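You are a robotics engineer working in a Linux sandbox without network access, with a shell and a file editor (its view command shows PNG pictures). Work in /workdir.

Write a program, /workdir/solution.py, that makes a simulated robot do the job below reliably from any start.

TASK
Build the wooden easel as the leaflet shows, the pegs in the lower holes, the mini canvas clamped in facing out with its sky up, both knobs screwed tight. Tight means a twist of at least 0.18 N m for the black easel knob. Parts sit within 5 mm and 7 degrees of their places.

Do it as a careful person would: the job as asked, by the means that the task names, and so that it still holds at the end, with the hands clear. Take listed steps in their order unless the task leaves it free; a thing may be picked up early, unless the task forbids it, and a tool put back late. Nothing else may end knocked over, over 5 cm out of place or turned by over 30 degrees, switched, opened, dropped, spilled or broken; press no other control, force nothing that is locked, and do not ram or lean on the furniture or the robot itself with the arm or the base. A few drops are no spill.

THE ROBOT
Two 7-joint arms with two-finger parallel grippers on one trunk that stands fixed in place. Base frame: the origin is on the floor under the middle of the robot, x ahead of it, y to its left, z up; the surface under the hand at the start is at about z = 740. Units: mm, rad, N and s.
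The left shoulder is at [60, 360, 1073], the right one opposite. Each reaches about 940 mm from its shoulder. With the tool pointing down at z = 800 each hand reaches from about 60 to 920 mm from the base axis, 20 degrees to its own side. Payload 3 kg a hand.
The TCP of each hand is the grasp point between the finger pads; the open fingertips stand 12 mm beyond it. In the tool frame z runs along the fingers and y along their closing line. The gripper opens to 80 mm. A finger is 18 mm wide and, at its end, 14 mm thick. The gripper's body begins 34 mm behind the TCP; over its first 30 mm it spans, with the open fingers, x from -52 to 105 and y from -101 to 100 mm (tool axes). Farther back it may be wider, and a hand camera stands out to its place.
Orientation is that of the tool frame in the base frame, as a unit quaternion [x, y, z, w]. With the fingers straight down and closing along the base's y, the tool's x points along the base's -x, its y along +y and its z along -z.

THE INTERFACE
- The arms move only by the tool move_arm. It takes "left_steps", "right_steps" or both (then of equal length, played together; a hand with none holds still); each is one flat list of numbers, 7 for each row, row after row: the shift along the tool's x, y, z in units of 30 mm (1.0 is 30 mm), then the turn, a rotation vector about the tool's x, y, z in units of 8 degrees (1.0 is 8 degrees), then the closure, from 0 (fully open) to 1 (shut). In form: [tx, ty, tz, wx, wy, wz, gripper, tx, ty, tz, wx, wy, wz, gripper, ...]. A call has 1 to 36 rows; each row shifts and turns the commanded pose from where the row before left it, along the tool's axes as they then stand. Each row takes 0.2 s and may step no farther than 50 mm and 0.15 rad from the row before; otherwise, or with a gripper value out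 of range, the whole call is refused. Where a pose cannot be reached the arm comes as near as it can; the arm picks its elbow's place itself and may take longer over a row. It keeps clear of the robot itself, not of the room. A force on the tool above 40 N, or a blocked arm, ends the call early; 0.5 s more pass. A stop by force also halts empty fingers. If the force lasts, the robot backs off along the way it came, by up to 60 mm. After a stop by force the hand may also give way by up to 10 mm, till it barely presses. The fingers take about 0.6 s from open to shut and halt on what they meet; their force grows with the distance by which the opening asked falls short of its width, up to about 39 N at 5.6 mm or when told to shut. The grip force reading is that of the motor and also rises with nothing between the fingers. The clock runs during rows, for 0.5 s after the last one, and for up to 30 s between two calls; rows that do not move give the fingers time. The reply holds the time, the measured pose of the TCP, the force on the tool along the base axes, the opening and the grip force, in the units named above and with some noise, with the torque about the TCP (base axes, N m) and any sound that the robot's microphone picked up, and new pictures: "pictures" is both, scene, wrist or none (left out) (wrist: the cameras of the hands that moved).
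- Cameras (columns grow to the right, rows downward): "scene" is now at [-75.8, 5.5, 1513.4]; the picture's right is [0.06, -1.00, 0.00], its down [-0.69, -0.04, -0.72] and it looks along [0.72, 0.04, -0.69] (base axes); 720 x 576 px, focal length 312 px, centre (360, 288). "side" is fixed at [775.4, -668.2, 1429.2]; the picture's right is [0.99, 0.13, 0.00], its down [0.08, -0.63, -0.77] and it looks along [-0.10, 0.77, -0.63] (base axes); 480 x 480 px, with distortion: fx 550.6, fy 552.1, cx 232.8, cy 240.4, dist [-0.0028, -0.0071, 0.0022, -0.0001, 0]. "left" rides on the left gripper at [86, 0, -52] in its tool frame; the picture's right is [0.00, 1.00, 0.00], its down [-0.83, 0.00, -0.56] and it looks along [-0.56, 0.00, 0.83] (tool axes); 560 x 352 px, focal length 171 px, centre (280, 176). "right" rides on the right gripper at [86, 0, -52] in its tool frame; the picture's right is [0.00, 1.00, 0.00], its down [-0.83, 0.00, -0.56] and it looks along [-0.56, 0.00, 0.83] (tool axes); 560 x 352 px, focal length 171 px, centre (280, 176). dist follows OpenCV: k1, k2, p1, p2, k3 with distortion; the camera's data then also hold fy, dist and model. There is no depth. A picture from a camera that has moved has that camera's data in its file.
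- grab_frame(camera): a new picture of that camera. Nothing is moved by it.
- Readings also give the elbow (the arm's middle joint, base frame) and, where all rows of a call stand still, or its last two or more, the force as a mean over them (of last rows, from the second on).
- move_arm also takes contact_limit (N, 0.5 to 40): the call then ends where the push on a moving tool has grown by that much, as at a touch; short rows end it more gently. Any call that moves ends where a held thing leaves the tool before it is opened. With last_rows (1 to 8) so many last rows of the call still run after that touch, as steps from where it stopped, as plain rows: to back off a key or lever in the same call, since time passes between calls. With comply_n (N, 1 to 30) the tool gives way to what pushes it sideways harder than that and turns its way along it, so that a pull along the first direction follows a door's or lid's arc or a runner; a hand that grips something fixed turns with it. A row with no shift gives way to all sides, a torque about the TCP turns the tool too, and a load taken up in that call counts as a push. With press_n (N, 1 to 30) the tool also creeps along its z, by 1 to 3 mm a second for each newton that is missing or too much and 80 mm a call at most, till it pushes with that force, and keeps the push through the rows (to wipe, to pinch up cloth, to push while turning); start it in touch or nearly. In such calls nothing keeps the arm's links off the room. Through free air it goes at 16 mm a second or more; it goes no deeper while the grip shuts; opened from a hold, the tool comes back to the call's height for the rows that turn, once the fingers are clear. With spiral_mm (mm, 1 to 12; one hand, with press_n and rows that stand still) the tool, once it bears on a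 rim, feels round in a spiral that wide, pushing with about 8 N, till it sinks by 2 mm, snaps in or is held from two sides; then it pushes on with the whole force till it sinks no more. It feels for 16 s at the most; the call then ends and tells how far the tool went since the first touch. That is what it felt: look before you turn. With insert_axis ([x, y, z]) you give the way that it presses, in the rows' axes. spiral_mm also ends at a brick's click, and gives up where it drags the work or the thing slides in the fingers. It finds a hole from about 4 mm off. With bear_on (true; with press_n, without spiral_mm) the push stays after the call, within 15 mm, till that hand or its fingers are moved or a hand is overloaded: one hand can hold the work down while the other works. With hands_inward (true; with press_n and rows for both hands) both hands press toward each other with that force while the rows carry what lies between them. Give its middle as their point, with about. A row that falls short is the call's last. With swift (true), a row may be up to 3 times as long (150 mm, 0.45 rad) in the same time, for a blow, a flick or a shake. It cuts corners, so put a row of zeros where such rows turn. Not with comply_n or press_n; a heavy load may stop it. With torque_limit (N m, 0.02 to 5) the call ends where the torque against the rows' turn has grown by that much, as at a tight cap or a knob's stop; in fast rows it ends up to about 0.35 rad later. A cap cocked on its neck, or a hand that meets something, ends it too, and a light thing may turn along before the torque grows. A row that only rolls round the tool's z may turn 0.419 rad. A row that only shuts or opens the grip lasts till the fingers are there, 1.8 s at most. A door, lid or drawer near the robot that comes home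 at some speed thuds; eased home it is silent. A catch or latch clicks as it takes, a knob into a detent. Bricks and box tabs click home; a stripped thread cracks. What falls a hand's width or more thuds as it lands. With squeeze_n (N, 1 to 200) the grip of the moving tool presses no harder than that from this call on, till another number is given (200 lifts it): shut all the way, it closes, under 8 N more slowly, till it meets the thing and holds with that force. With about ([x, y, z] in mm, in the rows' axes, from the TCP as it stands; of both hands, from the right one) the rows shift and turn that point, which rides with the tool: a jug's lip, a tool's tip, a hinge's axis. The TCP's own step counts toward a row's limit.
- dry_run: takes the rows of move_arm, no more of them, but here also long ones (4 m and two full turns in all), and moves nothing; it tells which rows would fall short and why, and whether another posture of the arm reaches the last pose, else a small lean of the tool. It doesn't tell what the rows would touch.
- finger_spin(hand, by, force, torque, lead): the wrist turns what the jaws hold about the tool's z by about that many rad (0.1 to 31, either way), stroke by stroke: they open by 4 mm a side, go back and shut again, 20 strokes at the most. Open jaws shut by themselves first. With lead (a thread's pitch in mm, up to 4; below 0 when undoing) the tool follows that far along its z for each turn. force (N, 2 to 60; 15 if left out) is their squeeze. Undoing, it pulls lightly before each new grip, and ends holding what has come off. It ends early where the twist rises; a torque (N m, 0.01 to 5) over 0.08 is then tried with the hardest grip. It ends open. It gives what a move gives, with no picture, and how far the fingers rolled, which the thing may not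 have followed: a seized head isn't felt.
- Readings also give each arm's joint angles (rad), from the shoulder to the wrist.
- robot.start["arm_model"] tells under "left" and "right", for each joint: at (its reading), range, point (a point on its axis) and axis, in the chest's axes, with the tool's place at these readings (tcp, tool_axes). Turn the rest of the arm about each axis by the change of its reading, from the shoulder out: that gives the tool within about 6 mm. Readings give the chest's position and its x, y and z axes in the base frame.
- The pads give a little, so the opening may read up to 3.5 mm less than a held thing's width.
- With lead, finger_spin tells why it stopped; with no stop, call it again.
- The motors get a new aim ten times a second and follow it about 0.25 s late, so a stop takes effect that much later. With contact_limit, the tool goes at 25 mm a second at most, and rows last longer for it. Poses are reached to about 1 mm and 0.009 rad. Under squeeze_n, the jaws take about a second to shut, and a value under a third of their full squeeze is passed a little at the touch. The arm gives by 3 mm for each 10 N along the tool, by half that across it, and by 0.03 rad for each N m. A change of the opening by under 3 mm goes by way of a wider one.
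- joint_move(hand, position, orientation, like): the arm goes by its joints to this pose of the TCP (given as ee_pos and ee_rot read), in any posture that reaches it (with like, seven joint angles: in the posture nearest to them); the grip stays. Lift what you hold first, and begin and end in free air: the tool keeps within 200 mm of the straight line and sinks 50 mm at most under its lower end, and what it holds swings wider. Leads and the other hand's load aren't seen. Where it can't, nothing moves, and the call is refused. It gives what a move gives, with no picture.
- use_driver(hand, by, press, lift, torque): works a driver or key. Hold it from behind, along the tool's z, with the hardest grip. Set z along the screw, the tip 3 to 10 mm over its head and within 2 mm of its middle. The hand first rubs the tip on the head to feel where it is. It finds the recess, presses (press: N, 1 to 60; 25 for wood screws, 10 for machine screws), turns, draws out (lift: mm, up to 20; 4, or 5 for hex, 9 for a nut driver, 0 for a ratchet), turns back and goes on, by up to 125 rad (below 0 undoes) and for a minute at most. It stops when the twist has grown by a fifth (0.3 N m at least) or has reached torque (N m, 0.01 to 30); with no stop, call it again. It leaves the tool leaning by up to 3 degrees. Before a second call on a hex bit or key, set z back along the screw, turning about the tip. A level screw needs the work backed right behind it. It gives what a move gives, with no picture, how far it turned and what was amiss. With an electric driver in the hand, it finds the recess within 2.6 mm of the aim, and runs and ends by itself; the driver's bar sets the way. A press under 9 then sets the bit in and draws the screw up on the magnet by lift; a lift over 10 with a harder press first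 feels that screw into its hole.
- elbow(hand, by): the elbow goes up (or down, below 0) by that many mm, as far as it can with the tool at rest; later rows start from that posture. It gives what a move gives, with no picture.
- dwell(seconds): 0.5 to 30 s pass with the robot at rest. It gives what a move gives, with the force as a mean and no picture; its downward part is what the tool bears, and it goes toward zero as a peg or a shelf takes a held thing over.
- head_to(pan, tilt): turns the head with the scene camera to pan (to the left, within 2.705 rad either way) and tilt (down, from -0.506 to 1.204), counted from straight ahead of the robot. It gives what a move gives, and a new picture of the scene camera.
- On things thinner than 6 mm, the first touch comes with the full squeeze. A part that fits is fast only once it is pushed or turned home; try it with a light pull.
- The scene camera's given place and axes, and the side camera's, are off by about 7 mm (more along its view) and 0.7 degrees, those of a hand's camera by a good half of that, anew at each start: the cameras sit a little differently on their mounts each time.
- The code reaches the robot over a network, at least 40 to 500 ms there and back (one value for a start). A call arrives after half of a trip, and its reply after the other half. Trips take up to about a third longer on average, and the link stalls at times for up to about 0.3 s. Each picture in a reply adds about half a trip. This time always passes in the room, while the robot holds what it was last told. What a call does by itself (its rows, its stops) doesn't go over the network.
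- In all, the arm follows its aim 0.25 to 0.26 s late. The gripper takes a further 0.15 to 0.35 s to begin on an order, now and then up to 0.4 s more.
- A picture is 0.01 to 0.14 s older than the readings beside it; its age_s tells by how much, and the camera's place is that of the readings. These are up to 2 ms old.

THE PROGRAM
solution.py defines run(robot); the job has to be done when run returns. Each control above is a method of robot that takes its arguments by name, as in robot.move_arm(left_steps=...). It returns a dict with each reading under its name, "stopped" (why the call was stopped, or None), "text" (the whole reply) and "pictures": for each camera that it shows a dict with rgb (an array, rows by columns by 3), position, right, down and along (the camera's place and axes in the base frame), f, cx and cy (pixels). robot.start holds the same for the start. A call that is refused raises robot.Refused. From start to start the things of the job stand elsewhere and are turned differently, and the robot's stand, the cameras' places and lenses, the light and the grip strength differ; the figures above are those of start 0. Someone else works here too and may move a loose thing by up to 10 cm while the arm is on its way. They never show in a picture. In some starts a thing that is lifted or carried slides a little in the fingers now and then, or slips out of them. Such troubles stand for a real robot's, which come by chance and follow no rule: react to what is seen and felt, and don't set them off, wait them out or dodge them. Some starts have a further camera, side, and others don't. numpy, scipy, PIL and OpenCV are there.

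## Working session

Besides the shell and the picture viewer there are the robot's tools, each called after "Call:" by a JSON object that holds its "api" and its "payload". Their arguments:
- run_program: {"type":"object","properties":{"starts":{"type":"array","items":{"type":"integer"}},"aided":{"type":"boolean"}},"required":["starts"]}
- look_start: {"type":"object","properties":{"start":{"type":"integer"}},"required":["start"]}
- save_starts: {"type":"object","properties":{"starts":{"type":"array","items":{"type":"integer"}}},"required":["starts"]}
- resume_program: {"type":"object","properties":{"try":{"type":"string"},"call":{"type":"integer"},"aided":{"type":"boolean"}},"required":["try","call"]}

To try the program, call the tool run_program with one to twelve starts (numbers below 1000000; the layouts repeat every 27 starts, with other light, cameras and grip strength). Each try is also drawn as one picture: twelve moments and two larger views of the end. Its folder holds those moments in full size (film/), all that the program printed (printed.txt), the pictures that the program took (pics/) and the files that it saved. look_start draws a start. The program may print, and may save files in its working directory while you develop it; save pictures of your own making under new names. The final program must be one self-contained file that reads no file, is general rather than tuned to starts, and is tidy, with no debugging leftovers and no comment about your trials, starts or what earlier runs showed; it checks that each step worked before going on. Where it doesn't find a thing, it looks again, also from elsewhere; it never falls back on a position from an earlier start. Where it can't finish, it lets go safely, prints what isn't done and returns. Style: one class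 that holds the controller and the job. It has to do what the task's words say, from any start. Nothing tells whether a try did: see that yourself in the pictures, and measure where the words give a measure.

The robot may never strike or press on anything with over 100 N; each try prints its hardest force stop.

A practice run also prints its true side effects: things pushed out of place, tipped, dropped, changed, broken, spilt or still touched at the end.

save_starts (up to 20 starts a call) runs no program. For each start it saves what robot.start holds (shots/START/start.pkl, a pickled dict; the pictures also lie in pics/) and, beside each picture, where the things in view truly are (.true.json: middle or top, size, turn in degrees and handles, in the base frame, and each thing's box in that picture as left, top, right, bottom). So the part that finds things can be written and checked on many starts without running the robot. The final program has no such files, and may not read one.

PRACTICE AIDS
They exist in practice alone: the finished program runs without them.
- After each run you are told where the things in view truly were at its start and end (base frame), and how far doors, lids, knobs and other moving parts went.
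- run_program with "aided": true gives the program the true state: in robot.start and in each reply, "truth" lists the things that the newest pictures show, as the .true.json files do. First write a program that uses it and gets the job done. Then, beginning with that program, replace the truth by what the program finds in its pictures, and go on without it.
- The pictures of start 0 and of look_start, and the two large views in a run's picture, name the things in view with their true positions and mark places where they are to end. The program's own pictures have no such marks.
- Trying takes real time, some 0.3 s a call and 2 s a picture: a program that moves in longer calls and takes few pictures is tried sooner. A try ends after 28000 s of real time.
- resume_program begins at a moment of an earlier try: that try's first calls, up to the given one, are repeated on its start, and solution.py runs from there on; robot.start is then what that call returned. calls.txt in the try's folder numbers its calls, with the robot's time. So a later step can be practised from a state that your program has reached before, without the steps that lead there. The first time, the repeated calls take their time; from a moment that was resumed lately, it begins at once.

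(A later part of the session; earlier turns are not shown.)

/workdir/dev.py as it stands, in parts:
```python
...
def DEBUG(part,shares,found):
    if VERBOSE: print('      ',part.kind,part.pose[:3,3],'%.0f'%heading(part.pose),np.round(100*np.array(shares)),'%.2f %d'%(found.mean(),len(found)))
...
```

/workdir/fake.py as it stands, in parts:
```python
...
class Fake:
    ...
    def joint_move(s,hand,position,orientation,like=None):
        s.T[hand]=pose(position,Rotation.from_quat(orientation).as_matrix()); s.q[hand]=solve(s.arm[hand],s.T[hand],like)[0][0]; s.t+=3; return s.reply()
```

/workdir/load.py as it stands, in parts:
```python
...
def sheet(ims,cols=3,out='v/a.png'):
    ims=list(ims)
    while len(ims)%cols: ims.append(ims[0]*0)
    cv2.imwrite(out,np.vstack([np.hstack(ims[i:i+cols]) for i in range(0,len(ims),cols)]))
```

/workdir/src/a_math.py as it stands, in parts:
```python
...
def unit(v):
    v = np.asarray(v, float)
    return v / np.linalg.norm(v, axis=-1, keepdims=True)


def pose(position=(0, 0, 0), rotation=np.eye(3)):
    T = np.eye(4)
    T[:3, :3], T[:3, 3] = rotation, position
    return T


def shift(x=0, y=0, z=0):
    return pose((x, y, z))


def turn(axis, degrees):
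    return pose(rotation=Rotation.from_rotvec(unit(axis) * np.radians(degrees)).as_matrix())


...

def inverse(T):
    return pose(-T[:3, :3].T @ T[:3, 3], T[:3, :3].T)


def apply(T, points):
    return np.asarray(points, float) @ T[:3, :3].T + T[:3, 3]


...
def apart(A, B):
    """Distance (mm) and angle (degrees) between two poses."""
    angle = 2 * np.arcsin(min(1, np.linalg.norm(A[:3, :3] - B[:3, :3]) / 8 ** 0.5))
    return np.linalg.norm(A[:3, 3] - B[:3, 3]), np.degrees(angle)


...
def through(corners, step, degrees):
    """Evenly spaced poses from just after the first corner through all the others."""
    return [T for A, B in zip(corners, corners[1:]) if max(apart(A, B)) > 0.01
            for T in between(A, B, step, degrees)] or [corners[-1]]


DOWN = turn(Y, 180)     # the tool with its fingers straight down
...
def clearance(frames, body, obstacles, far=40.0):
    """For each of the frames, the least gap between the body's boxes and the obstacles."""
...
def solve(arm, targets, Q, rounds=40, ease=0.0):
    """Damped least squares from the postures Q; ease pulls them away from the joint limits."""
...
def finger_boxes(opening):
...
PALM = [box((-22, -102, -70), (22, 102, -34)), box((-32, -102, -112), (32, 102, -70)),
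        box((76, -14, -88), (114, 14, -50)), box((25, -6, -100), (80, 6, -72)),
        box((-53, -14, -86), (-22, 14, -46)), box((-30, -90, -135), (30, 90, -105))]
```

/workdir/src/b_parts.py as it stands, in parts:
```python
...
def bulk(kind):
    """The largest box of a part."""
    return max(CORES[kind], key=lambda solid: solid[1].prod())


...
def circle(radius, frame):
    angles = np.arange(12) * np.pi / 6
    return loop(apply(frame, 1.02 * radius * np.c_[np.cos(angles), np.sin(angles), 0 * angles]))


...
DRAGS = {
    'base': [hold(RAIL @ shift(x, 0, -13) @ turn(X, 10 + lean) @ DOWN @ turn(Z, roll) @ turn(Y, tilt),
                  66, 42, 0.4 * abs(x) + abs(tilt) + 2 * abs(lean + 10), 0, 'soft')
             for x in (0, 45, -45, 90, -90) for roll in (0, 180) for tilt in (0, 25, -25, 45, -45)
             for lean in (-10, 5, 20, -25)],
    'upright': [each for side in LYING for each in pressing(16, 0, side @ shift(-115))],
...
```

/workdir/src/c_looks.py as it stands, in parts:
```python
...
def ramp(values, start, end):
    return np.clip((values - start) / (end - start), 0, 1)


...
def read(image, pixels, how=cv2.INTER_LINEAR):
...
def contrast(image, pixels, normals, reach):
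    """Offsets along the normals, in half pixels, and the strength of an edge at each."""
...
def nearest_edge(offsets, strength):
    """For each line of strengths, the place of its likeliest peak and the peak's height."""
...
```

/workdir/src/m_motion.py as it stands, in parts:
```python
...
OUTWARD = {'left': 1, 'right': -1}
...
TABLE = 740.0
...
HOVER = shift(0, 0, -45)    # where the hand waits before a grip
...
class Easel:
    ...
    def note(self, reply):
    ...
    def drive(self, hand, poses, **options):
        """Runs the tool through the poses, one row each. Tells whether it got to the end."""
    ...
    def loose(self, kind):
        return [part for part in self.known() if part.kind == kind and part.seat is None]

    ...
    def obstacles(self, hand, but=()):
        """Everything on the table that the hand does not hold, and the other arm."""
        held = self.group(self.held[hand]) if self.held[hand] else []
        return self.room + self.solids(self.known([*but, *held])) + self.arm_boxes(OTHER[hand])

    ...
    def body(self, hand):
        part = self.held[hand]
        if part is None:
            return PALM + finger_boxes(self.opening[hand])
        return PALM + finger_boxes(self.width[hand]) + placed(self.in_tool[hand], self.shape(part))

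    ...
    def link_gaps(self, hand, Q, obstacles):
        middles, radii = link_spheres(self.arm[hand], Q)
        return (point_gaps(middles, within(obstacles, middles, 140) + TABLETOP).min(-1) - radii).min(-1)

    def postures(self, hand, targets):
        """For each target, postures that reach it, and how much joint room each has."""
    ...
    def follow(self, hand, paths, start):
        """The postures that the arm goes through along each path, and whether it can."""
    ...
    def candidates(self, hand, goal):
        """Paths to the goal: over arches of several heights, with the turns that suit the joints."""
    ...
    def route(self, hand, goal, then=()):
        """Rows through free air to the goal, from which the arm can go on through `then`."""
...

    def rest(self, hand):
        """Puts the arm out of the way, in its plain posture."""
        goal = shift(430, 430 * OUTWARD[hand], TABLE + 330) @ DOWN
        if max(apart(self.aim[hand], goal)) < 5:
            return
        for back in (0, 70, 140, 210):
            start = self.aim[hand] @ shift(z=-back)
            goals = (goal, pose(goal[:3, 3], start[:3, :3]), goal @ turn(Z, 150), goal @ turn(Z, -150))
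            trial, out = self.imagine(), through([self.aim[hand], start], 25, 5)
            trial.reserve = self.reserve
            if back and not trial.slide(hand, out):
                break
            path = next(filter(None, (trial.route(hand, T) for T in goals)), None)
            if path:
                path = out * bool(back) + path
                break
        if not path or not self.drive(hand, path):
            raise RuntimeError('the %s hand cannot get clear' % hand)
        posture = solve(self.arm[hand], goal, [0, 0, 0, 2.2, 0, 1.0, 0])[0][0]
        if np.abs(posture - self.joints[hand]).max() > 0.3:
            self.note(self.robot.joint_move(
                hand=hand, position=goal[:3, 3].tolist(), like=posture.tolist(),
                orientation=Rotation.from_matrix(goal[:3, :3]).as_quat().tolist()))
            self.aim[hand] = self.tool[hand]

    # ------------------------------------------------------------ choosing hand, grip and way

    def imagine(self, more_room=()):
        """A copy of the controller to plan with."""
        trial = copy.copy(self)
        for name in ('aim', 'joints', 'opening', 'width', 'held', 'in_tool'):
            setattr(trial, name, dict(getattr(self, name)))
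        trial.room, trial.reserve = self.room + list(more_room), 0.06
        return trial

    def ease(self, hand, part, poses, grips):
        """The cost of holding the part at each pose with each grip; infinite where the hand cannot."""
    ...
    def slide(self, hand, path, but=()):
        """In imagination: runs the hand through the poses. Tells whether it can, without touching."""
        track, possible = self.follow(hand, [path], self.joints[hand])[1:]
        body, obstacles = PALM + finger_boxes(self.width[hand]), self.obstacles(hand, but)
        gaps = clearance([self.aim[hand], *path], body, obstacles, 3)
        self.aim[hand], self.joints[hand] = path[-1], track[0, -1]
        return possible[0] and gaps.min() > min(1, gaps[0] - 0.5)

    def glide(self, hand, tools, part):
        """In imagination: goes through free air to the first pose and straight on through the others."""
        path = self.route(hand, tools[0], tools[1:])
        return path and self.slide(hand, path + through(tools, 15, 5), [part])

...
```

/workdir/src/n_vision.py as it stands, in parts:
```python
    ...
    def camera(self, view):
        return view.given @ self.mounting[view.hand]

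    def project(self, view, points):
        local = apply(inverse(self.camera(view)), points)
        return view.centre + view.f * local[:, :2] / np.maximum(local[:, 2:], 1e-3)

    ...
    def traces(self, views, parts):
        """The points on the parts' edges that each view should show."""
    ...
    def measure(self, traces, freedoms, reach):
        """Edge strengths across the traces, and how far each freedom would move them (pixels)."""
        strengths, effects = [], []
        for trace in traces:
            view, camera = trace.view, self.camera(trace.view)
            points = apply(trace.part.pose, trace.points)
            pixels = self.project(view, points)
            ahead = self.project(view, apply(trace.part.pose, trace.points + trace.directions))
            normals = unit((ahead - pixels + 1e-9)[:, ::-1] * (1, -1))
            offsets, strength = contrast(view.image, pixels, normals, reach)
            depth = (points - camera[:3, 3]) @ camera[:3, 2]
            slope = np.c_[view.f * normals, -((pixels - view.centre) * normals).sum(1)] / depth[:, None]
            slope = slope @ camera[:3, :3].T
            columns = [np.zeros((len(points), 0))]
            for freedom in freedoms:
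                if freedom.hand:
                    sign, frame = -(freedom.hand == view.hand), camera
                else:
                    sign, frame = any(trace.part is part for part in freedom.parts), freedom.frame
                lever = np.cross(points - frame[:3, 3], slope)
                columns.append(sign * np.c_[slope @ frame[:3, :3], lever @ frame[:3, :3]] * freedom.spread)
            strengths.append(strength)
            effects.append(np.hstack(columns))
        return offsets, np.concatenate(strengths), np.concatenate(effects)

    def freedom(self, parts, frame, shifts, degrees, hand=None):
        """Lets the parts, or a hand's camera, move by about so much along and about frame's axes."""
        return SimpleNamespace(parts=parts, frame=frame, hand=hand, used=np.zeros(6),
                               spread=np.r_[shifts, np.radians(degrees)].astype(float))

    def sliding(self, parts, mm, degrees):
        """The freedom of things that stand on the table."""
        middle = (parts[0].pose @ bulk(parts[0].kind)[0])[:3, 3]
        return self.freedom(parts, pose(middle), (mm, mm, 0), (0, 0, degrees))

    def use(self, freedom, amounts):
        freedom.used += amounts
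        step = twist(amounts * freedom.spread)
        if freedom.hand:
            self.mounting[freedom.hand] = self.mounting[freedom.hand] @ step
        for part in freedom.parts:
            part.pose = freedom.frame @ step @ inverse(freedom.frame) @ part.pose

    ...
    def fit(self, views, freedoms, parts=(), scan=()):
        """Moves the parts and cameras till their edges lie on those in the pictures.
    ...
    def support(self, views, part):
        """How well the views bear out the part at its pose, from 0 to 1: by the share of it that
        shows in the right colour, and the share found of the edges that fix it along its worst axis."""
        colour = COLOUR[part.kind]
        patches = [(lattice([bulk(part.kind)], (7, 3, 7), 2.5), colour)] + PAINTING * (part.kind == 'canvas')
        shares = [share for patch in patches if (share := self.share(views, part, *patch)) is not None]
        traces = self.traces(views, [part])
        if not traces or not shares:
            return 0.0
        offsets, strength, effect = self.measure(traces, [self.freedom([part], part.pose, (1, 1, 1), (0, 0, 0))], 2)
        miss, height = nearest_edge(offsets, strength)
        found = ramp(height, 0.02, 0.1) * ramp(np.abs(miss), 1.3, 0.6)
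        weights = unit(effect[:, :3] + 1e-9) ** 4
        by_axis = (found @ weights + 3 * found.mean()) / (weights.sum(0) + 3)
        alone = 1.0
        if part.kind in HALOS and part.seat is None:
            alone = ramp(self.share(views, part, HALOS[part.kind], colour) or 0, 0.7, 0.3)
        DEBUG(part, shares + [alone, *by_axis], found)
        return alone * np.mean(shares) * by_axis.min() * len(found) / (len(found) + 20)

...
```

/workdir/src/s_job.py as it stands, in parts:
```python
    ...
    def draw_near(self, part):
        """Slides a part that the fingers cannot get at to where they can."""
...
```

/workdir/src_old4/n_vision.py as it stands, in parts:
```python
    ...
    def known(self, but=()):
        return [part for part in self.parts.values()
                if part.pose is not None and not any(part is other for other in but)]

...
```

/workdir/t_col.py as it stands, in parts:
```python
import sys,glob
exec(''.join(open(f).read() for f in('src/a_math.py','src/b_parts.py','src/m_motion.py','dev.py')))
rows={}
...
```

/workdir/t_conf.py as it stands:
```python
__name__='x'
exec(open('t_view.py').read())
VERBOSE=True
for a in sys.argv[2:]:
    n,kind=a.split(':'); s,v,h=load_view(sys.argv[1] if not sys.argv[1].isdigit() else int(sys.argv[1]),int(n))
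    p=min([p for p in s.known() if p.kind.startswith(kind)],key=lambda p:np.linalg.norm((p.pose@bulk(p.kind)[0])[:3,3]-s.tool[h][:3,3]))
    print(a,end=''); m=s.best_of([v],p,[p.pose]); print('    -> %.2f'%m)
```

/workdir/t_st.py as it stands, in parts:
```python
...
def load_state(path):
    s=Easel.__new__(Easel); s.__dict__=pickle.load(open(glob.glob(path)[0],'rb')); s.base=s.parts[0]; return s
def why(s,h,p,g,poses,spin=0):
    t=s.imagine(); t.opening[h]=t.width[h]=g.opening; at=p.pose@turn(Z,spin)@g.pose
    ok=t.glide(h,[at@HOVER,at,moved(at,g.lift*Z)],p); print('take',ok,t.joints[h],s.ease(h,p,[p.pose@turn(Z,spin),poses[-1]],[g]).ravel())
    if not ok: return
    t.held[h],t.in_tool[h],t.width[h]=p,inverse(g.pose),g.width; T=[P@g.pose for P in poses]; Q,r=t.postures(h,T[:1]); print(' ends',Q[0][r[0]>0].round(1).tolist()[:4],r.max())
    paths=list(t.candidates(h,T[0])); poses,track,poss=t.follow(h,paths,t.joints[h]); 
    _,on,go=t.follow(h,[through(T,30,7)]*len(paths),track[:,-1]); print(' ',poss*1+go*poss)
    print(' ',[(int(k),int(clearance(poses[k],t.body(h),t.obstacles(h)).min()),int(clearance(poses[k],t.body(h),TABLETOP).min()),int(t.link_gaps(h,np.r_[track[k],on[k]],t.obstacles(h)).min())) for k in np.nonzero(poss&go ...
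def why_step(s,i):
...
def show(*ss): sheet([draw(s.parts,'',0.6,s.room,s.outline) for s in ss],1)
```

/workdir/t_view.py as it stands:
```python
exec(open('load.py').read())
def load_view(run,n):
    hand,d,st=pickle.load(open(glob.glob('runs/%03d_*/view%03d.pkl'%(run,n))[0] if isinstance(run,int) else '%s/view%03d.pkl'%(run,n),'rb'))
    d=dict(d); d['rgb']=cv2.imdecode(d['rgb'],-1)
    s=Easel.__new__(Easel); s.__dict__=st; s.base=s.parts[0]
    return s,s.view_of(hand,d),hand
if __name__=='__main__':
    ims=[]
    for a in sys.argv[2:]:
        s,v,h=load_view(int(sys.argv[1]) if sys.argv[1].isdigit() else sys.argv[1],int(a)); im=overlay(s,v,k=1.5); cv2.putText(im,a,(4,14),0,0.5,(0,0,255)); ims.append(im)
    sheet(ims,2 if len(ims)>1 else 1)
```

View /workdir/v/a.png

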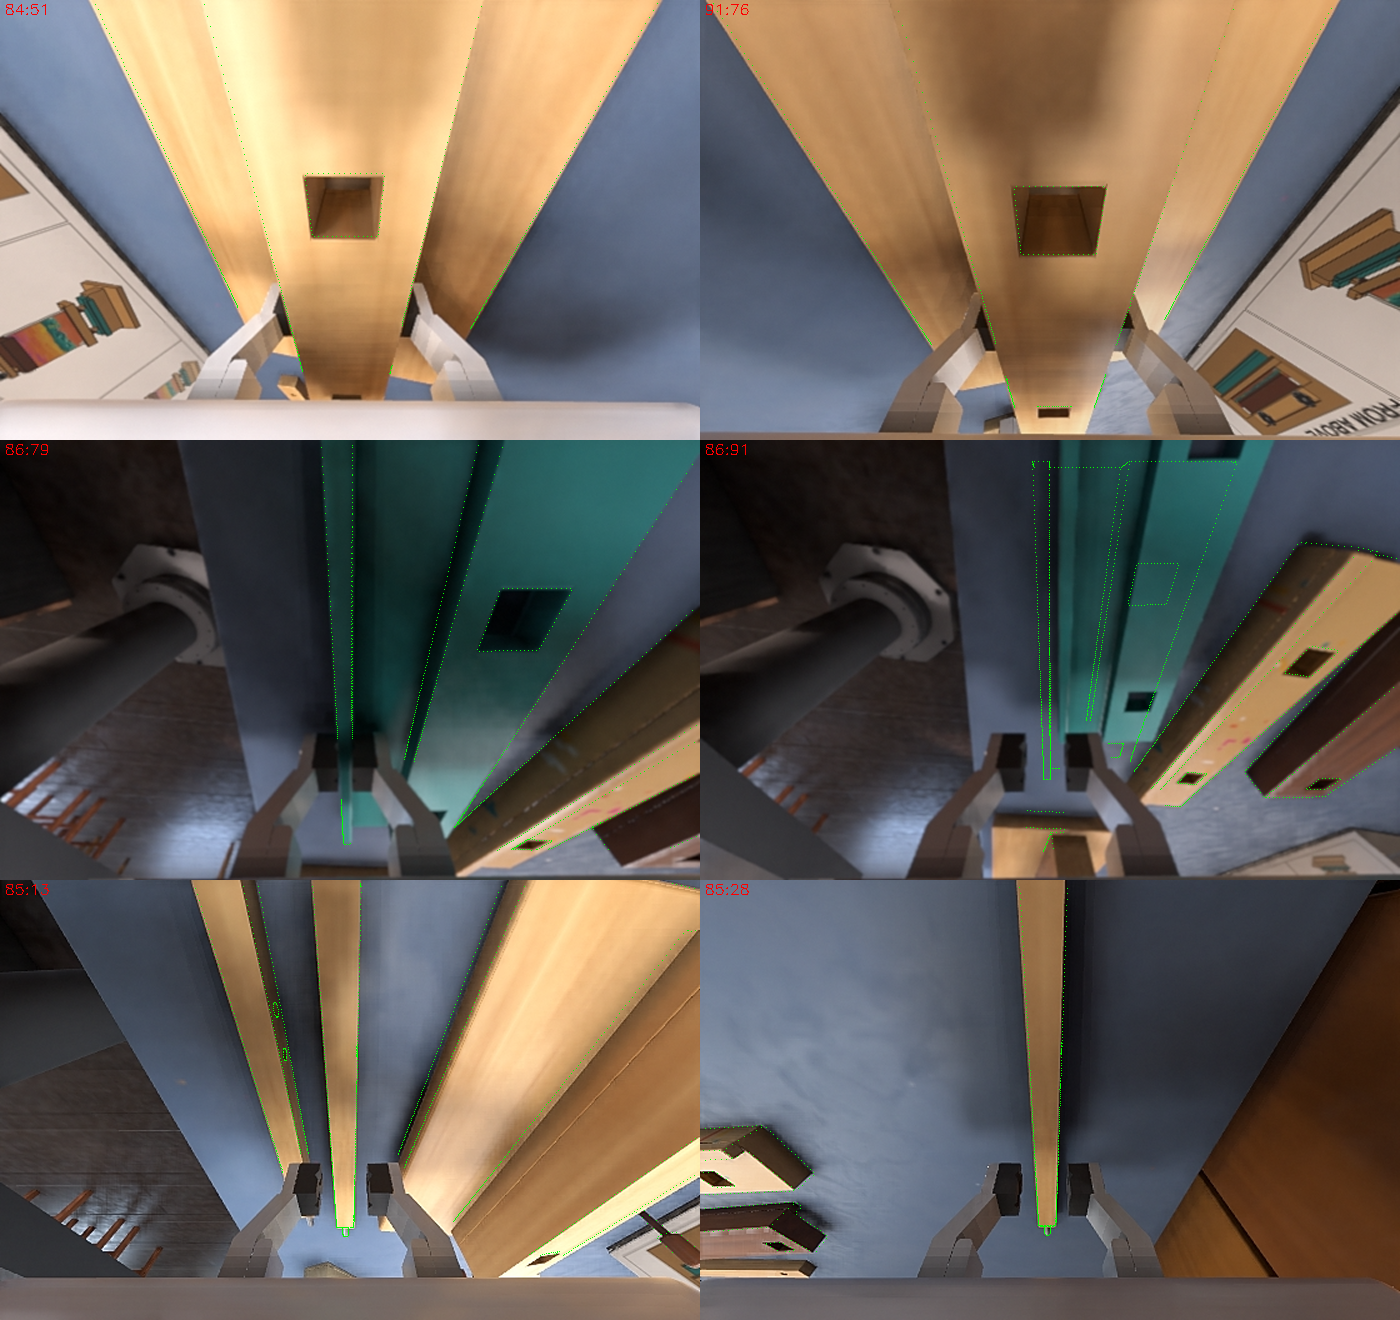

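```bash
cd /workdir; export OMP_NUM_THREADS=1 OPENBLAS_NUM_THREADS=1; python - <<'E'
p='src/n_vision.py'; s=open(p).read()
s=s.replace("""            normals = unit((ahead - pixels + 1e-9)[:, ::-1] * (1, -1))
            offsets, strength = contrast(view.image, pixels, normals, reach)
            depth = (points - camera[:3, 3]) @ camera[:3, 2]
            slope = np.c_[view.f * normals, -((pixels - view.centre) * normals).sum(1)] / depth[:, None]
            slope = slope @ camera[:3, :3].T
""","""            normals = unit((ahead - pixels + 1e-9)[:, ::-1] * (1, -1))
            depth = (points - camera[:3, 3]) @ camera[:3, 2:3]
            slope = np.c_[view.f * normals, -((pixels - view.centre) * normals).sum(1)] / depth
            stride = np.maximum(1, 0.65 * np.linalg.norm(slope, axis=1, keepdims=True))    # coarser near by
            offsets, strength = contrast(view.image, pixels, stride * normals, reach)
            slope = slope / stride @ camera[:3, :3].T
""")
s=s.replace("""            part.pose = freedom.frame @ step @ inverse(freedom.frame) @ part.pose""","""            part.pose = rigid(freedom.frame @ step @ inverse(freedom.frame) @ part.pose)""")
open(p,'w').write(s)
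p='src/a_math.py'; s=open(p).read()
s=s.replace('''def inverse(T):''','''def rigid(T):
    """T without the rounding errors that pile up in its axes."""
    left, _, right = np.linalg.svd(T[:3, :3])
    return pose(T[:3, 3], left @ right)


def inverse(T):''')
open(p,'w').write(s)
E
cat > t_zoom.py <<'E'
__name__='x'
exec(open('t_view.py').read())
VERBOSE=True; ims=[]
for a in sys.argv[1:]:
    r,n,kind,*z=a.split(':'); s,v,h=load_view(sorted(glob.glob('runs/*_start'+r))[-1] if '_' not in r else 'runs/'+r,int(n))
    p=min([p for p in s.known() if p.kind.startswith(kind)],key=lambda p:np.linalg.norm((p.pose@bulk(p.kind)[0])[:3,3]-s.tool[h][:3,3]))
    f=s.sliding([p],2.5,1.5) if s.held[h] is not p and p.seat is None else s.freedom([p],p.pose,(1.5,1.5,1.5),(.5,.5,.5)); s.fit([v],[f],scan=[f]); print(a,end=''); print('   -> %.2f'%s.support([v],p))
    tr=s.traces([v],[p]); miss,height=nearest_edge(*s.measure(tr,[],2)[:2]); U=s.project(v,apply(p.pose,tr[0].points))
    x,y,k=map(float,z[0].split(',')) if z else (280,176,1.25)
    M=np.array([[k,0,350-k*x],[0,k,220-k*y]]); im=cv2.warpAffine(v.image[...,::-1].astype(np.uint8),M,(700,440),flags=cv2.INTER_CUBIC)
    for u,m,hh in zip(U,miss,height): cv2.circle(im,tuple(np.round(M@(*u,1)).astype(int).tolist()),1,(0,255,0) if abs(m)<1 and hh>.06 else (0,0,255) if hh>.06 else (255,0,255),-1)
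    ims.append(im)
sheet(ims,2 if len(ims)>1 else 1)
E
python t_zoom.py 84:51:ba 91:76:ba 86:79:tr 85:13:up:277,275,8
```

```text
84:51:ba       base [775.5  -2.2 740. ] 77 [100. 100.  95.  81.  34.] 0.65 495
   -> 0.33
91:76:ba       base [779.9   6.2 740. ] 102 [100. 100.  94.  81.  40.] 0.65 560
   -> 0.39
86:79:tr       trough [592.  308.7 740. ] -82 [ 56. 100.  98.  80.  89.] 0.83 708
   -> 0.43
85:13:up:277,275,8       upright [628.3 128.8 748. ] 90 [100. 100.  98.  98.  34.] 0.96 472
   -> 0.32
```

View /workdir/v/a.png

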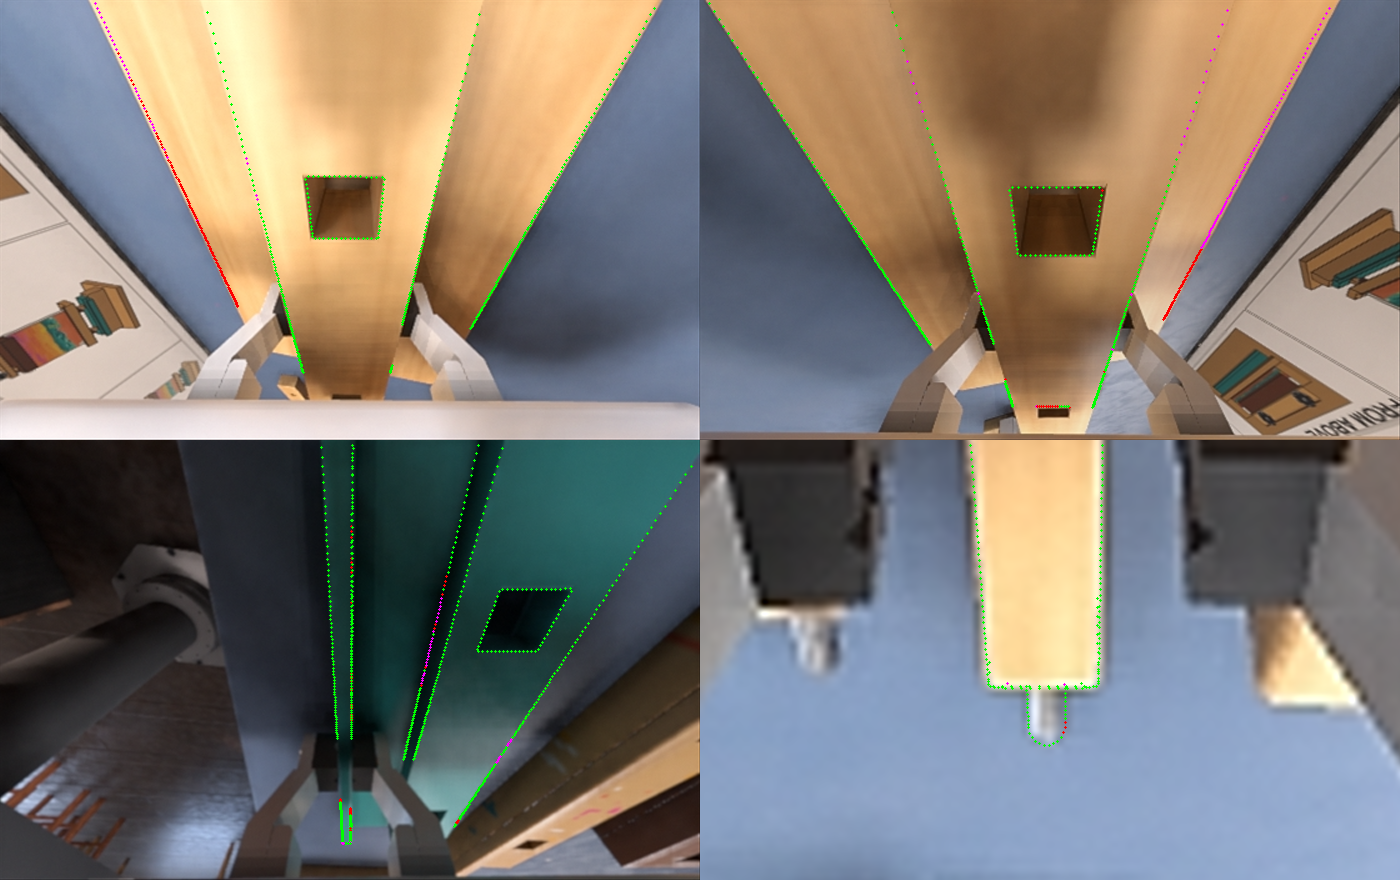

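```bash
cd /workdir; export OMP_NUM_THREADS=1 OPENBLAS_NUM_THREADS=1; python - <<'E'
p='src/n_vision.py'; s=open(p).read()
s=s.replace("""        offsets, strength, effect = self.measure(traces, [self.freedom([part], part.pose, (1, 1, 1), (0, 0, 0))], 2)
""","""        lengthwise = self.freedom([part], part.pose, np.eye(3)[bulk(part.kind)[1].argmax()], (0, 0, 0))
        offsets, strength, effect = self.measure(traces, [lengthwise], 2)
""")
s=s.replace("""        weights = unit(effect[:, :3] + 1e-9) ** 4
        by_axis = (found @ weights + 3 * found.mean()) / (weights.sum(0) + 3)
""","""        weights = ramp(np.abs(effect).sum(1), 0.05, 0.25)
        ends = (found @ weights + 3 * found.mean()) / (weights.sum() + 3)
""")
s=s.replace("""        DEBUG(part, shares + [alone, *by_axis], found)
        return alone * np.mean(shares) * by_axis.min() * len(found) / (len(found) + 20)""","""        DEBUG(part, shares + [alone, ends], found)
        return alone * ramp(np.mean(shares), 0.15, 0.85) * min(ends, found.mean()) * len(found) / (len(found) + 20)""")
s=s.replace("and the share found of the edges that fix it along its worst axis.","and the share found of its edges and of those that fix it lengthwise.")
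open(p,'w').write(s)
E
python t_conf.py runs/030_start84 51:ba; python t_conf.py runs/030_start91 76:ba;  python t_conf.py runs/030_start86 79:tr 91:tr; python t_conf.py runs/030_start85 13:up 28:up 91:cl; python t_conf.py 29 15:up 16:up 35:up
grep -B4 "slipped\|cannot get" runs/030_start8[39]/log.txt | cut -d/ -f2- | cut -c10-200 | grep -v "bas 0\|survey" | head -70
```

```text
51:ba       base [775.5  -2.2 740. ] 77 [100. 100.  97.] 0.65 495
    -> 0.62
76:ba       base [779.9   6.2 740. ] 102 [100. 100.  76.] 0.65 560
    -> 0.63
79:tr       trough [592.  308.7 740. ] -82 [ 56. 100.  93.] 0.83 708
    -> 0.47
91:tr       trough [598.2 311.1 740. ] -80 [ 84. 100.  31.] 0.27 965
    -> 0.27
13:up       upright [628.3 128.8 748. ] 90 [100. 100.  82.] 0.96 472
    -> 0.79
28:up       upright [547.6 599.  748. ] -180 [100. 100.  78.] 0.96 438
    -> 0.74
91:cl       clamp [790.5 280.4 740. ] -85 [ 56. 100.   8.] 0.27 488
    -> 0.00
15:up       upright [570.2 166.8 748. ] 90 [ 86. 100.  21.] 0.74 335
    -> 0.00
16:up       upright [544.8 539.3 748. ] -180 [ 56. 100.  10.] 0.52 473
    -> 0.00
35:up       upright [547.7 539.5 748. ] 180 [ 57. 100.  13.] 0.55 475
    -> 0.00
83/log.txt-TAKE c49 t113 peg right firm15 >600,200,134
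83/log.txt-  confirm v16 m0.57 d0.9,0.1 e-0.6,-1.3,0.0 t0
83/log.txt-  held w13.2 f25 -0.3,0.0,0.1|0.0,-0.0,0.0
83/log.txt-   ! c61 stopped in row 15 (right hand): the held thing left the tool; the commanded pose is now the measured one []
83/log.txt:TROUBLE c61 the peg slipped out of the fingers @ set_base>clear_site><genexpr>>put_aside>relocate>set_down>push>push>line>drive>drive

83/log.txt-TAKE c224 t452 peg left firm0 
83/log.txt-  confirm v56 m0.50 d0.5,0.0 e-0.5,0.7,0.0 t0
83/log.txt-  held w13.1 f25 0.2,0.0,0.7|0.0,-0.2,0.0
83/log.txt-   ! c234 stopped in row 18 (left hand): the held thing left the tool; the commanded pose is now the measured one ['heard: thud']
83/log.txt:TROUBLE c234 the peg slipped out of the fingers @ fit_part>carry>travel>drive>drive

89/log.txt-  confirm v15 m0.87 d1.6,0.1 e-0.5,0.7,0.0 y0.1 t90/90
89/log.txt-TAKE c49 t136 upright left firm0 >660,540,180
89/log.txt-  confirm v16 m0.90 d0.1,0.1 e0.1,-1.1,0.0 y0.4 t90/90
89/log.txt-  confirm v17 m0.85 d1.2,0.0 e0.3,-0.1,0.0 y-87.6 t90/90
89/log.txt:TROUBLE c57 the upright slipped out of the fingers @ set_base>clear_site><genexpr>>put_aside>relocate>take>take>line>drive>drive

89/log.txt-  confirm v51 m0.90 d1.2,0.0 e-0.4,0.7,0.0 y0.0 t90/90
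89/log.txt-  confirm v52 m0.76 d0.8,0.1 e-0.7,0.2,0.0 y35.0 t90/90
89/log.txt-  held w15.4 f39 0.6,0.0,0.6|-0.0,-0.1,-0.0
89/log.txt-   ! c189 stopped in row 8 (left hand): the held thing left the tool; the commanded pose is now the measured one ['heard: thud']
89/log.txt:TROUBLE c189 the upright slipped out of the fingers @ fit_part>carry>travel>drive>drive

89/log.txt-  held w15.4 f39 1.1,0.0,-0.2|0.0,-0.0,-0.0
89/log.txt-  inspect v71 m7.6,8.7 base d0.2,0.2 e0.7,-0.4,-0.1 y-0.5 t0/0 upright d-0.0,0.3,0.4 e-0.1,0.3,0.0 y0.8 t10/10 lean
89/log.txt-    plug True -1.0,-0.8,0.0
89/log.txt-  inspect v73 m7.6,7.8 base d1.0,0.0 e0.3,0.5,-0.1 y-0.5 t0/0 upright d-1.0,-0.4,0.3 e0.3,0.4,0.3 y-0.5 t10/10 lean -0.3,0.1
89/log.txt:TROUBLE c257 the left hand cannot get clear @ fit_part>rest
89/log.txt:TROUBLE c257 the left hand cannot get clear @ clear_hands>rest
89/log.txt:TROUBLE c257 the left hand cannot get clear @ clear_hands>rest
89/log.txt:TROUBLE c257 the left hand cannot get clear @ clear_hands>rest

89/log.txt-    push 0.3,0.7,6.1>-5: 0.5,0.5,-1.6 F-4.1,1.0,0.4
89/log.txt-  inspect v94 m7.3,8.2 base d0.3,0.1 e1.0,-0.2,-0.1 y-0.4 t0/0 trough d0.2,0.9,-0.9 e0.9,-0.4,-1.0 y-0.3 t10/9 lean 2.0,-0.4 0.6,0.5
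89/log.txt-TAKE c330 t847 peg right firm0 
89/log.txt-  confirm v95 m0.36 d1.2,0.0 e2.7,0.1,0.0 t0
89/log.txt:TROUBLE c337 the peg slipped out of the fingers @ fit_part>take>take>line>drive>drive

89/log.txt-  confirm v118 m0.58 d0.3,0.1 e0.1,-0.4,0.5 y0.5 t0/0
89/log.txt-  confirm v119 m0.64 d1.6,0.2 e-0.6,-0.3,-0.5 y-0.3 t0/0
89/log.txt-  held w8.8 f39 -0.3,0.0,0.1|0.0,0.2,0.0
89/log.txt-   ! c515 stopped in row 9 (left hand): the held thing left the tool; the commanded pose is now the measured one []
89/log.txt:TROUBLE c515 the ledge slipped out of the fingers @ fit_part>carry>travel>drive>drive
```

```bash
cd /workdir; export OMP_NUM_THREADS=1 OPENBLAS_NUM_THREADS=1; grep -n "passed its limit" runs/030_start89/log.txt | cut -c1-60 | head -4; grep "^TAKE\|TROUBLE\|lean" runs/030_start89/log.txt | sed 's/base d.*lean/lean/' | cut -c1-100 | sed -n 8,60p; python - <<'E'
exec(open('t_st.py').read())
s=load_state('runs/030_start89/trouble257.pkl'); h='left'; print(s.tool[h].round(2),s.joints[h],s.arm[h].low,s.arm[h].high)
goal = shift(430, 430, TABLE + 330) @ DOWN
for back in(0,70):
    t=s.imagine(); t.reserve=.01
    if back: print('slide',t.slide(h,through([s.aim[h],s.aim[h]@shift(z=-back)],25,5)),t.joints[h])
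    paths=list(t.candidates(h,goal)); poses,track,poss=t.follow(h,paths,t.joints[h]); print(poss*1,[(int(clearance(poses[k],t.body(h),t.obstacles(h)).min()),int(t.link_gaps(h,track[k],t.obstacles(h)).min())) for k in np.nonzero(poss)[0][:9]])
E
```

```text
181:   ! c846 stopped in row 33 (left hand): the force on th
184:   ! c850 stopped in row 4 (left hand): the force on the
186:   ! c854 stopped in row 4 (left hand): the force on the
188:   ! c858 stopped in row 4 (left hand): the force on the
TAKE c159 t415 peg right firm15 >690,-240,-44
TAKE c178 t486 upright left firm0 
TROUBLE c189 the upright slipped out of the fingers @ fit_part>carry>travel>drive>drive
TAKE c220 t578 upright left press0 >668,600,-93
TAKE c232 t610 upright left firm0 
  inspect v71 m7.6,8.7 lean
  inspect v73 m7.6,7.8 lean -0.3,0.1
TROUBLE c257 the left hand cannot get clear @ fit_part>rest
TROUBLE c257 the left hand cannot get clear @ clear_hands>rest
TROUBLE c257 the left hand cannot get clear @ clear_hands>rest
TROUBLE c257 the left hand cannot get clear @ clear_hands>rest
TAKE c279 t735 upright left firm0 
  inspect v86 m7.1,9.0 lean -0.1,-0.4
  inspect v88 m7.9,7.5 lean 0.5,0.1 1.2,0.4
TAKE c305 t789 trough left firm0 
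  inspect v92 m7.8,5.0 lean 0.7,-0.5 0.9,0.1
  inspect v94 m7.3,8.2 lean 2.0,-0.4 0.6,0.5
TAKE c330 t847 peg right firm0 
TROUBLE c337 the peg slipped out of the fingers @ fit_part>take>take>line>drive>drive
TAKE c368 t937 peg right firm0 
  inspect v110 m5.9,6.2 lean 0.7,-0.5 -0.1,0.7
  inspect v112 m6.2,6.0 lean 0.8,-0.1 0.2,1.1
TAKE c467 t1108 peg right firm0 
  inspect v115 m5.1,5.2 lean 0.5,-0.6 -0.0,1.1
  inspect v117 m5.1,5.0 lean -0.2,-0.7 -0.4,4.3
TAKE c504 t1184 ledge left firm0 
TROUBLE c515 the ledge slipped out of the fingers @ fit_part>carry>travel>drive>drive
TAKE c544 t1274 ledge left firm0 
  inspect v134 m7.6,6.6 lean 1.3,-0.6 -2.8,1.6
  inspect v136 m7.8,5.6 lean 1.4,-0.7 0.0,-0.2
TAKE c570 t1336 canvas right firm0 
  inspect v140 m6.7,6.3 lean -0.5,0.1 -0.2,-0.6
  inspect v142 m6.7,6.5 lean -1.4,1.4 -1.2,-0.7
TAKE c595 t1383 clamp left firm0 
  inspect v146 m6.6,6.4 lean -1.2,18.4 -0.9,0.2
  inspect v148 m7.1,4.9 lean -1.7,65.2 -1.3,2.5
  inspect v150 m7.1,5.3 lean -3305982.1,24166.6 -1.6,28.6
  inspect v152 m6.5,0.3 lean -1941206453958899490633334389902562462504725638406853558292111558420811
TROUBLE c910 the clamp does not sit in its place @ fit_part>check_seat
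TAKE c938 t1970 clamp left press0 >616,583,-174
TROUBLE c941 the clamp is not where it was @ fit_part>draw_near>relocate>take>take>confirm>confirm
TAKE c969 t2053 clamp left press0 >615,585,-174
TROUBLE c971 the clamp is not where it was @ fit_part>draw_near>relocate>take>take>confirm>confirm
TAKE c1000 t2132 clamp left press0 >615,585,-174
TROUBLE c1002 the clamp is not where it was @ fit_part>draw_near>relocate>take>take>confirm>confirm
TAKE c1030 t2211 clamp left press0 >616,574,-174
TROUBLE c1032 the clamp is not where it was @ fit_part>draw_near>relocate>take>take>confirm>confirm
[[ -0.6   0.    0.8 591.6]
 [  0.    1.   -0.  -69.9]
 [ -0.8   0.   -0.6 905.6]
 [  0.    0.    0.    1. ]] [-0.3  1.2  1.3  2.  -2.2  1.3  1.9] [-2.9 -1.7 -2.9  0.1 -2.9 -0.6 -3.6] [2.9 1.7 2.9 3.  2.9 3.1 2.1]
[1 1 1 1 1 0 0 0 0 0 1 1 1 1 1 0 0 0 0 0] [(30, -71), (40, -72), (30, -74), (40, -75), (30, -74), (30, -74), (40, -74), (30, -75), (40, -75)]
slide True [-0.4  1.1  1.4  2.2 -2.1  1.4  1.9]
[1 1 1 1 0 0 0 0 0 0 1 1 1 1 0 0 0 0 0 0] [(40, -73), (40, -74), (40, -75), (40, -75), (40, -75), (40, -75), (40, -75), (40, -74)]
```

```bash
cd /workdir; export OMP_NUM_THREADS=1 OPENBLAS_NUM_THREADS=1; python - <<'E'
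p='src/m_motion.py'; s=open(p).read()
a=s.index("    def rest(self"); b=s.index("    # ------------------------------------------------------------ choosing hand")
s=s[:a]+'''    def way_out(self, hand):
        """Rows that take the hand up and back to the robot, if need be first backing off."""
        for back in (0, 70, 140, 210):
            start = self.aim[hand] @ shift(z=-back)
            trial, out = self.imagine(), through([self.aim[hand], start], 25, 5) * bool(back)
            trial.reserve = self.reserve
            if out and not trial.slide(hand, out):
                break
            for y in (430, 250, 100):
                goal = shift(430, y * OUTWARD[hand], TABLE + 330) @ DOWN
                for T in (goal, pose(goal[:3, 3], start[:3, :3]), goal @ turn(Z, 150), goal @ turn(Z, -150)):
                    path = trial.route(hand, T)
                    if path:
                        return out + path
        raise RuntimeError('the %s hand cannot get clear' % hand)

    def rest(self, hand):
        """Puts the arm out of the way, in its plain posture."""
        goal = shift(430, 430 * OUTWARD[hand], TABLE + 330) @ DOWN
        if max(apart(self.aim[hand], goal)) > 5 and not self.drive(hand, self.way_out(hand)):
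            raise RuntimeError('the %s hand was stopped on its way' % hand)
        posture = solve(self.arm[hand], goal, [0, 0, 0, 2.2, 0, 1.0, 0])[0][0]
        if np.abs(posture - self.joints[hand]).max() > 0.3:
            self.note(self.robot.joint_move(
                hand=hand, position=goal[:3, 3].tolist(), like=posture.tolist(),
                orientation=Rotation.from_matrix(goal[:3, :3]).as_quat().tolist()))
            self.aim[hand] = self.tool[hand]

'''+s[b:]
open(p,'w').write(s)
E
python - <<'E'
exec(open('t_st.py').read())
s=load_state('runs/030_start89/trouble257.pkl'); print(s.way_out('left')[-1][:3,3])
s=load_state('runs/030_start85/trouble614.pkl')
for p in s.parts: p.pose=rigid(p.pose)
why_step(s,8); c=s.loose('crown')[0]; print(s.ease('left',c,[c.pose],DRAGS['crown']),s.ease('right',c,[c.pose],DRAGS['crown'])); show(s)
g=DRAGS['crown']; T=[c.pose@x.pose for x in g]; print(clearance(T,PALM+finger_boxes(40),s.obstacles('left',[c])), s.postures('left',T)[1].max(1).round(2).tolist())
E
```

```text
[ 430.  100. 1070.]
crown [905.  202.6 740. ]
left take [inf inf inf inf inf inf inf inf inf inf inf inf inf inf inf inf inf inf inf inf inf inf inf inf inf inf inf inf inf inf] place [ 0.   2.7  0.   inf  0.   0.   2.7  0.   inf  0.   0.   0.  23.4 28.7  inf  0.   8.7  0.   0.  28.7  0.   8.7  0.   0.  28.7  0.   0.  23.4 28.7  inf]
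right take [inf inf inf inf inf inf inf inf inf inf inf inf inf inf inf inf inf inf inf inf inf inf inf inf inf inf inf inf inf inf] place [ 0.   1.5  0.   0.   0.   0.   1.5  0.   0.   0.   0.   0.   0.   0.  14.1  0.   0.   0.   0.   0.   0.   0.   0.   0.   0.   0.   0.   0.   0.  14.1]
[[inf inf inf inf  0. inf inf inf inf inf 11. inf  0. inf]] [[inf inf inf inf inf inf inf inf inf inf inf inf inf inf]]
[ -9.4 -31.2   5.2 -47.5  26.1 -54.2  31.4 -21.   -3.5 -48.8   7.3 -51.2  31.4 -54.2] [-1.0, -1.0, -1.0, -1.0, 0.43, -1.0, 0.39, -1.0, -1.0, -1.0, 0.43, -1.0, 0.39, -1.0]
```

View /workdir/v/a.png

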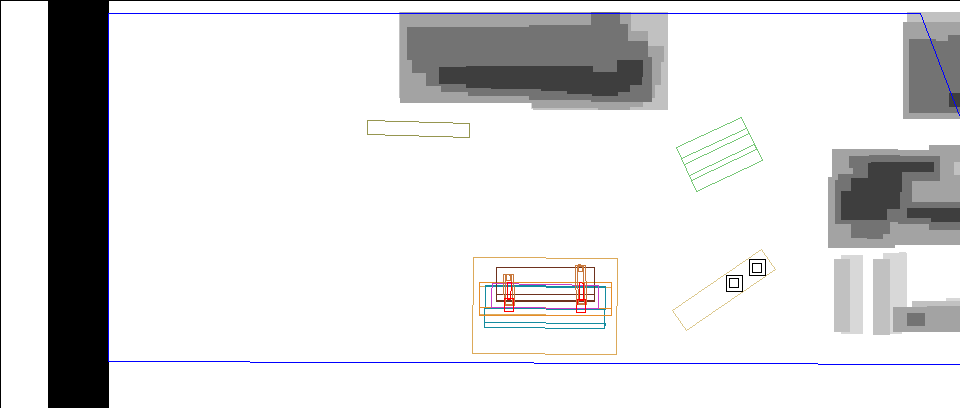

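```bash
cd /workdir; export OMP_NUM_THREADS=1 OPENBLAS_NUM_THREADS=1; python - <<'E'
exec(open('t_st.py').read())
s=load_state('runs/030_start85/trouble614.pkl')
for p in s.parts: p.pose=rigid(p.pose)
c=s.loose('crown')[0]
def ch(part,grips,ways):
    print(len(ways),[(w.poses[-1][:2,3].round(),round(w.cost)) for w in ways][:8])
    w=min(ways,key=lambda w:w.cost)
    for k in (4,12): why(s,'left',c,grips[k],w.poses)
    g=grips[4]; at=c.pose@g.pose; print(at.round(2)); t=s.imagine(); t.opening['left']=t.width['left']=40; h='left'
    paths=list(t.candidates(h,at@HOVER)); poses,track,poss=t.follow(h,paths,t.joints[h]); print(poss*1,track[0,:,6],t.postures(h,[at])[0][0][t.postures(h,[at])[1][0]>0])
s.choose=ch
try: s.draw_near(c)
except RuntimeError: pass
E
```

```text
9 [(array([855., 289.]), 52), (array([818., 253.]), 10), (array([805., 203.]), 10), (array([818., 153.]), 49), (array([830., 333.]), 15), (array([775., 278.]), 15), (array([755., 203.]), 15), (array([805., 376.]), 20)]
take True [ 0.1  1.3  0.1  1.  -0.6  0.3  0.5] [0. 0.]
 ends [[0.1, 1.3, 0.1, 1.0, -0.5, 0.3, 0.5], [0.0, 1.3, 0.2, 0.9, -0.7, 0.3, 0.6], [0.4, 1.4, -0.4, 1.0, 0.6, 0.3, -0.1], [0.3, 1.3, -0.2, 1.0, 0.2, 0.3, 0.1]] 0.42681717349378623
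  [2 2 2 2 2 2 2 2 2 2 2 2 2 2 2 2 2 2 2 2 2 2 2 2 2 2 2 2 2 2]
  [(0, 26, 0, 46), (1, 26, 0, 46), (2, 26, 0, 46), (3, 26, 0, 47), (4, 26, 0, 46), (5, 26, 0, 47), (6, 26, 0, 47), (7, 26, 0, 47), (8, 26, 0, 47)]
take True [-0.   1.4  0.2  0.9 -1.5  0.1 -1.8] [0. 0.]
 ends [[0.1, 1.3, 0.1, 0.9, -1.4, 0.1, -1.8], [0.1, 1.3, 0.0, 0.9, -1.3, 0.1, -1.8], [0.1, 1.3, -0.1, 0.9, -1.2, 0.0, -1.8], [0.3, 1.3, -0.3, 1.0, -0.6, -0.1, -2.2]] 0.38576309626503713
  [2 2 2 2 2 2 2 2 2 2 2 2 2 2 2 2 2 2 2 2 2 2 2 2 2 2 2 2 2 2]
  [(0, 31, 0, 35), (1, 31, 0, 35), (2, 31, 0, 35), (3, 31, 0, 34), (4, 31, 0, 35), (5, 31, 0, 34), (6, 31, 0, 35), (7, 31, 0, 34), (8, 31, 0, 35)]
[[ -0.8   0.    0.6 905.5]
 [  0.    1.   -0.  202.6]
 [ -0.6   0.   -0.8 767. ]
 [  0.    0.    0.    1. ]]
[1 1 1 1 1 1 1 1 0 1 1 1 1 1 1 1 1 1 0 1 1 1 1 1 1 1 1 1 0 1] [-0.2 -0.1 -0.1 -0.1 -0.   0.   0.1  0.1  0.2  0.2  0.2  0.3  0.3  0.3  0.4  0.4  0.4  0.4  0.4  0.5  0.5  0.5  0.5  0.5  0.5  0.5  0.5  0.5  0.5  0.5  0.5  0.5  0.5
  0.5  0.5  0.5  0.5  0.5  0.5  0.5] [[ 0.1  1.3  0.1  1.  -0.5  0.3  0.5]
 [ 0.   1.3  0.2  0.9 -0.7  0.3  0.6]
 [ 0.4  1.4 -0.4  1.   0.6  0.3 -0.1]
 [ 0.3  1.3 -0.2  1.   0.2  0.3  0.1]
 [ 0.2  1.3 -0.   1.  -0.2  0.3  0.4]
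 [ 0.5  1.4 -0.5  0.9  0.7  0.3 -0.1]
 [ 0.5  1.4 -0.4  1.   0.6  0.3 -0.1]
 [ 0.4  1.3 -0.3  1.   0.4  0.3  0. ]]
```

```bash
cd /workdir; export OMP_NUM_THREADS=1 OPENBLAS_NUM_THREADS=1; python - <<'E'
exec(open('t_st.py').read())
s=load_state('runs/030_start85/trouble614.pkl')
for p in s.parts: p.pose=rigid(p.pose)
c=s.loose('crown')[0]
s.relocate=lambda plan: print('plan',plan.hand,plan.grip.cost,plan.way.poses[-1][:3,3])
r0=s.rehearse
def reh(plan):
    t=s.imagine(); h=plan.hand; g=plan.grip; at=c.pose@g.pose; t.opening[h]=t.width[h]=40
    a=t.glide(h,[at@HOVER,at,at],c); t.held[h],t.in_tool[h]=c,inverse(g.pose); T=[P@g.pose for P in plan.way.poses]
    path=t.route(h,T[0],T[1:]); print(g.cost,plan.way.poses[-1][:2,3],a,path and len(path),t.follow(h,[through(T,15,5)],t.joints[h])[2],t.follow(h,[through(T,15,5)],t.joints[h])[1][0,-1]); return r0(plan)
s.rehearse=reh
try: s.draw_near(c)
except RuntimeError as e: print(e)
E
```

```text
35 [818.4 252.6] True 1 [ True] [ 0.1  1.  -0.1  1.6 -0.7 -0.   0.7]
plan left 35 [818.4 252.6 740. ]
```

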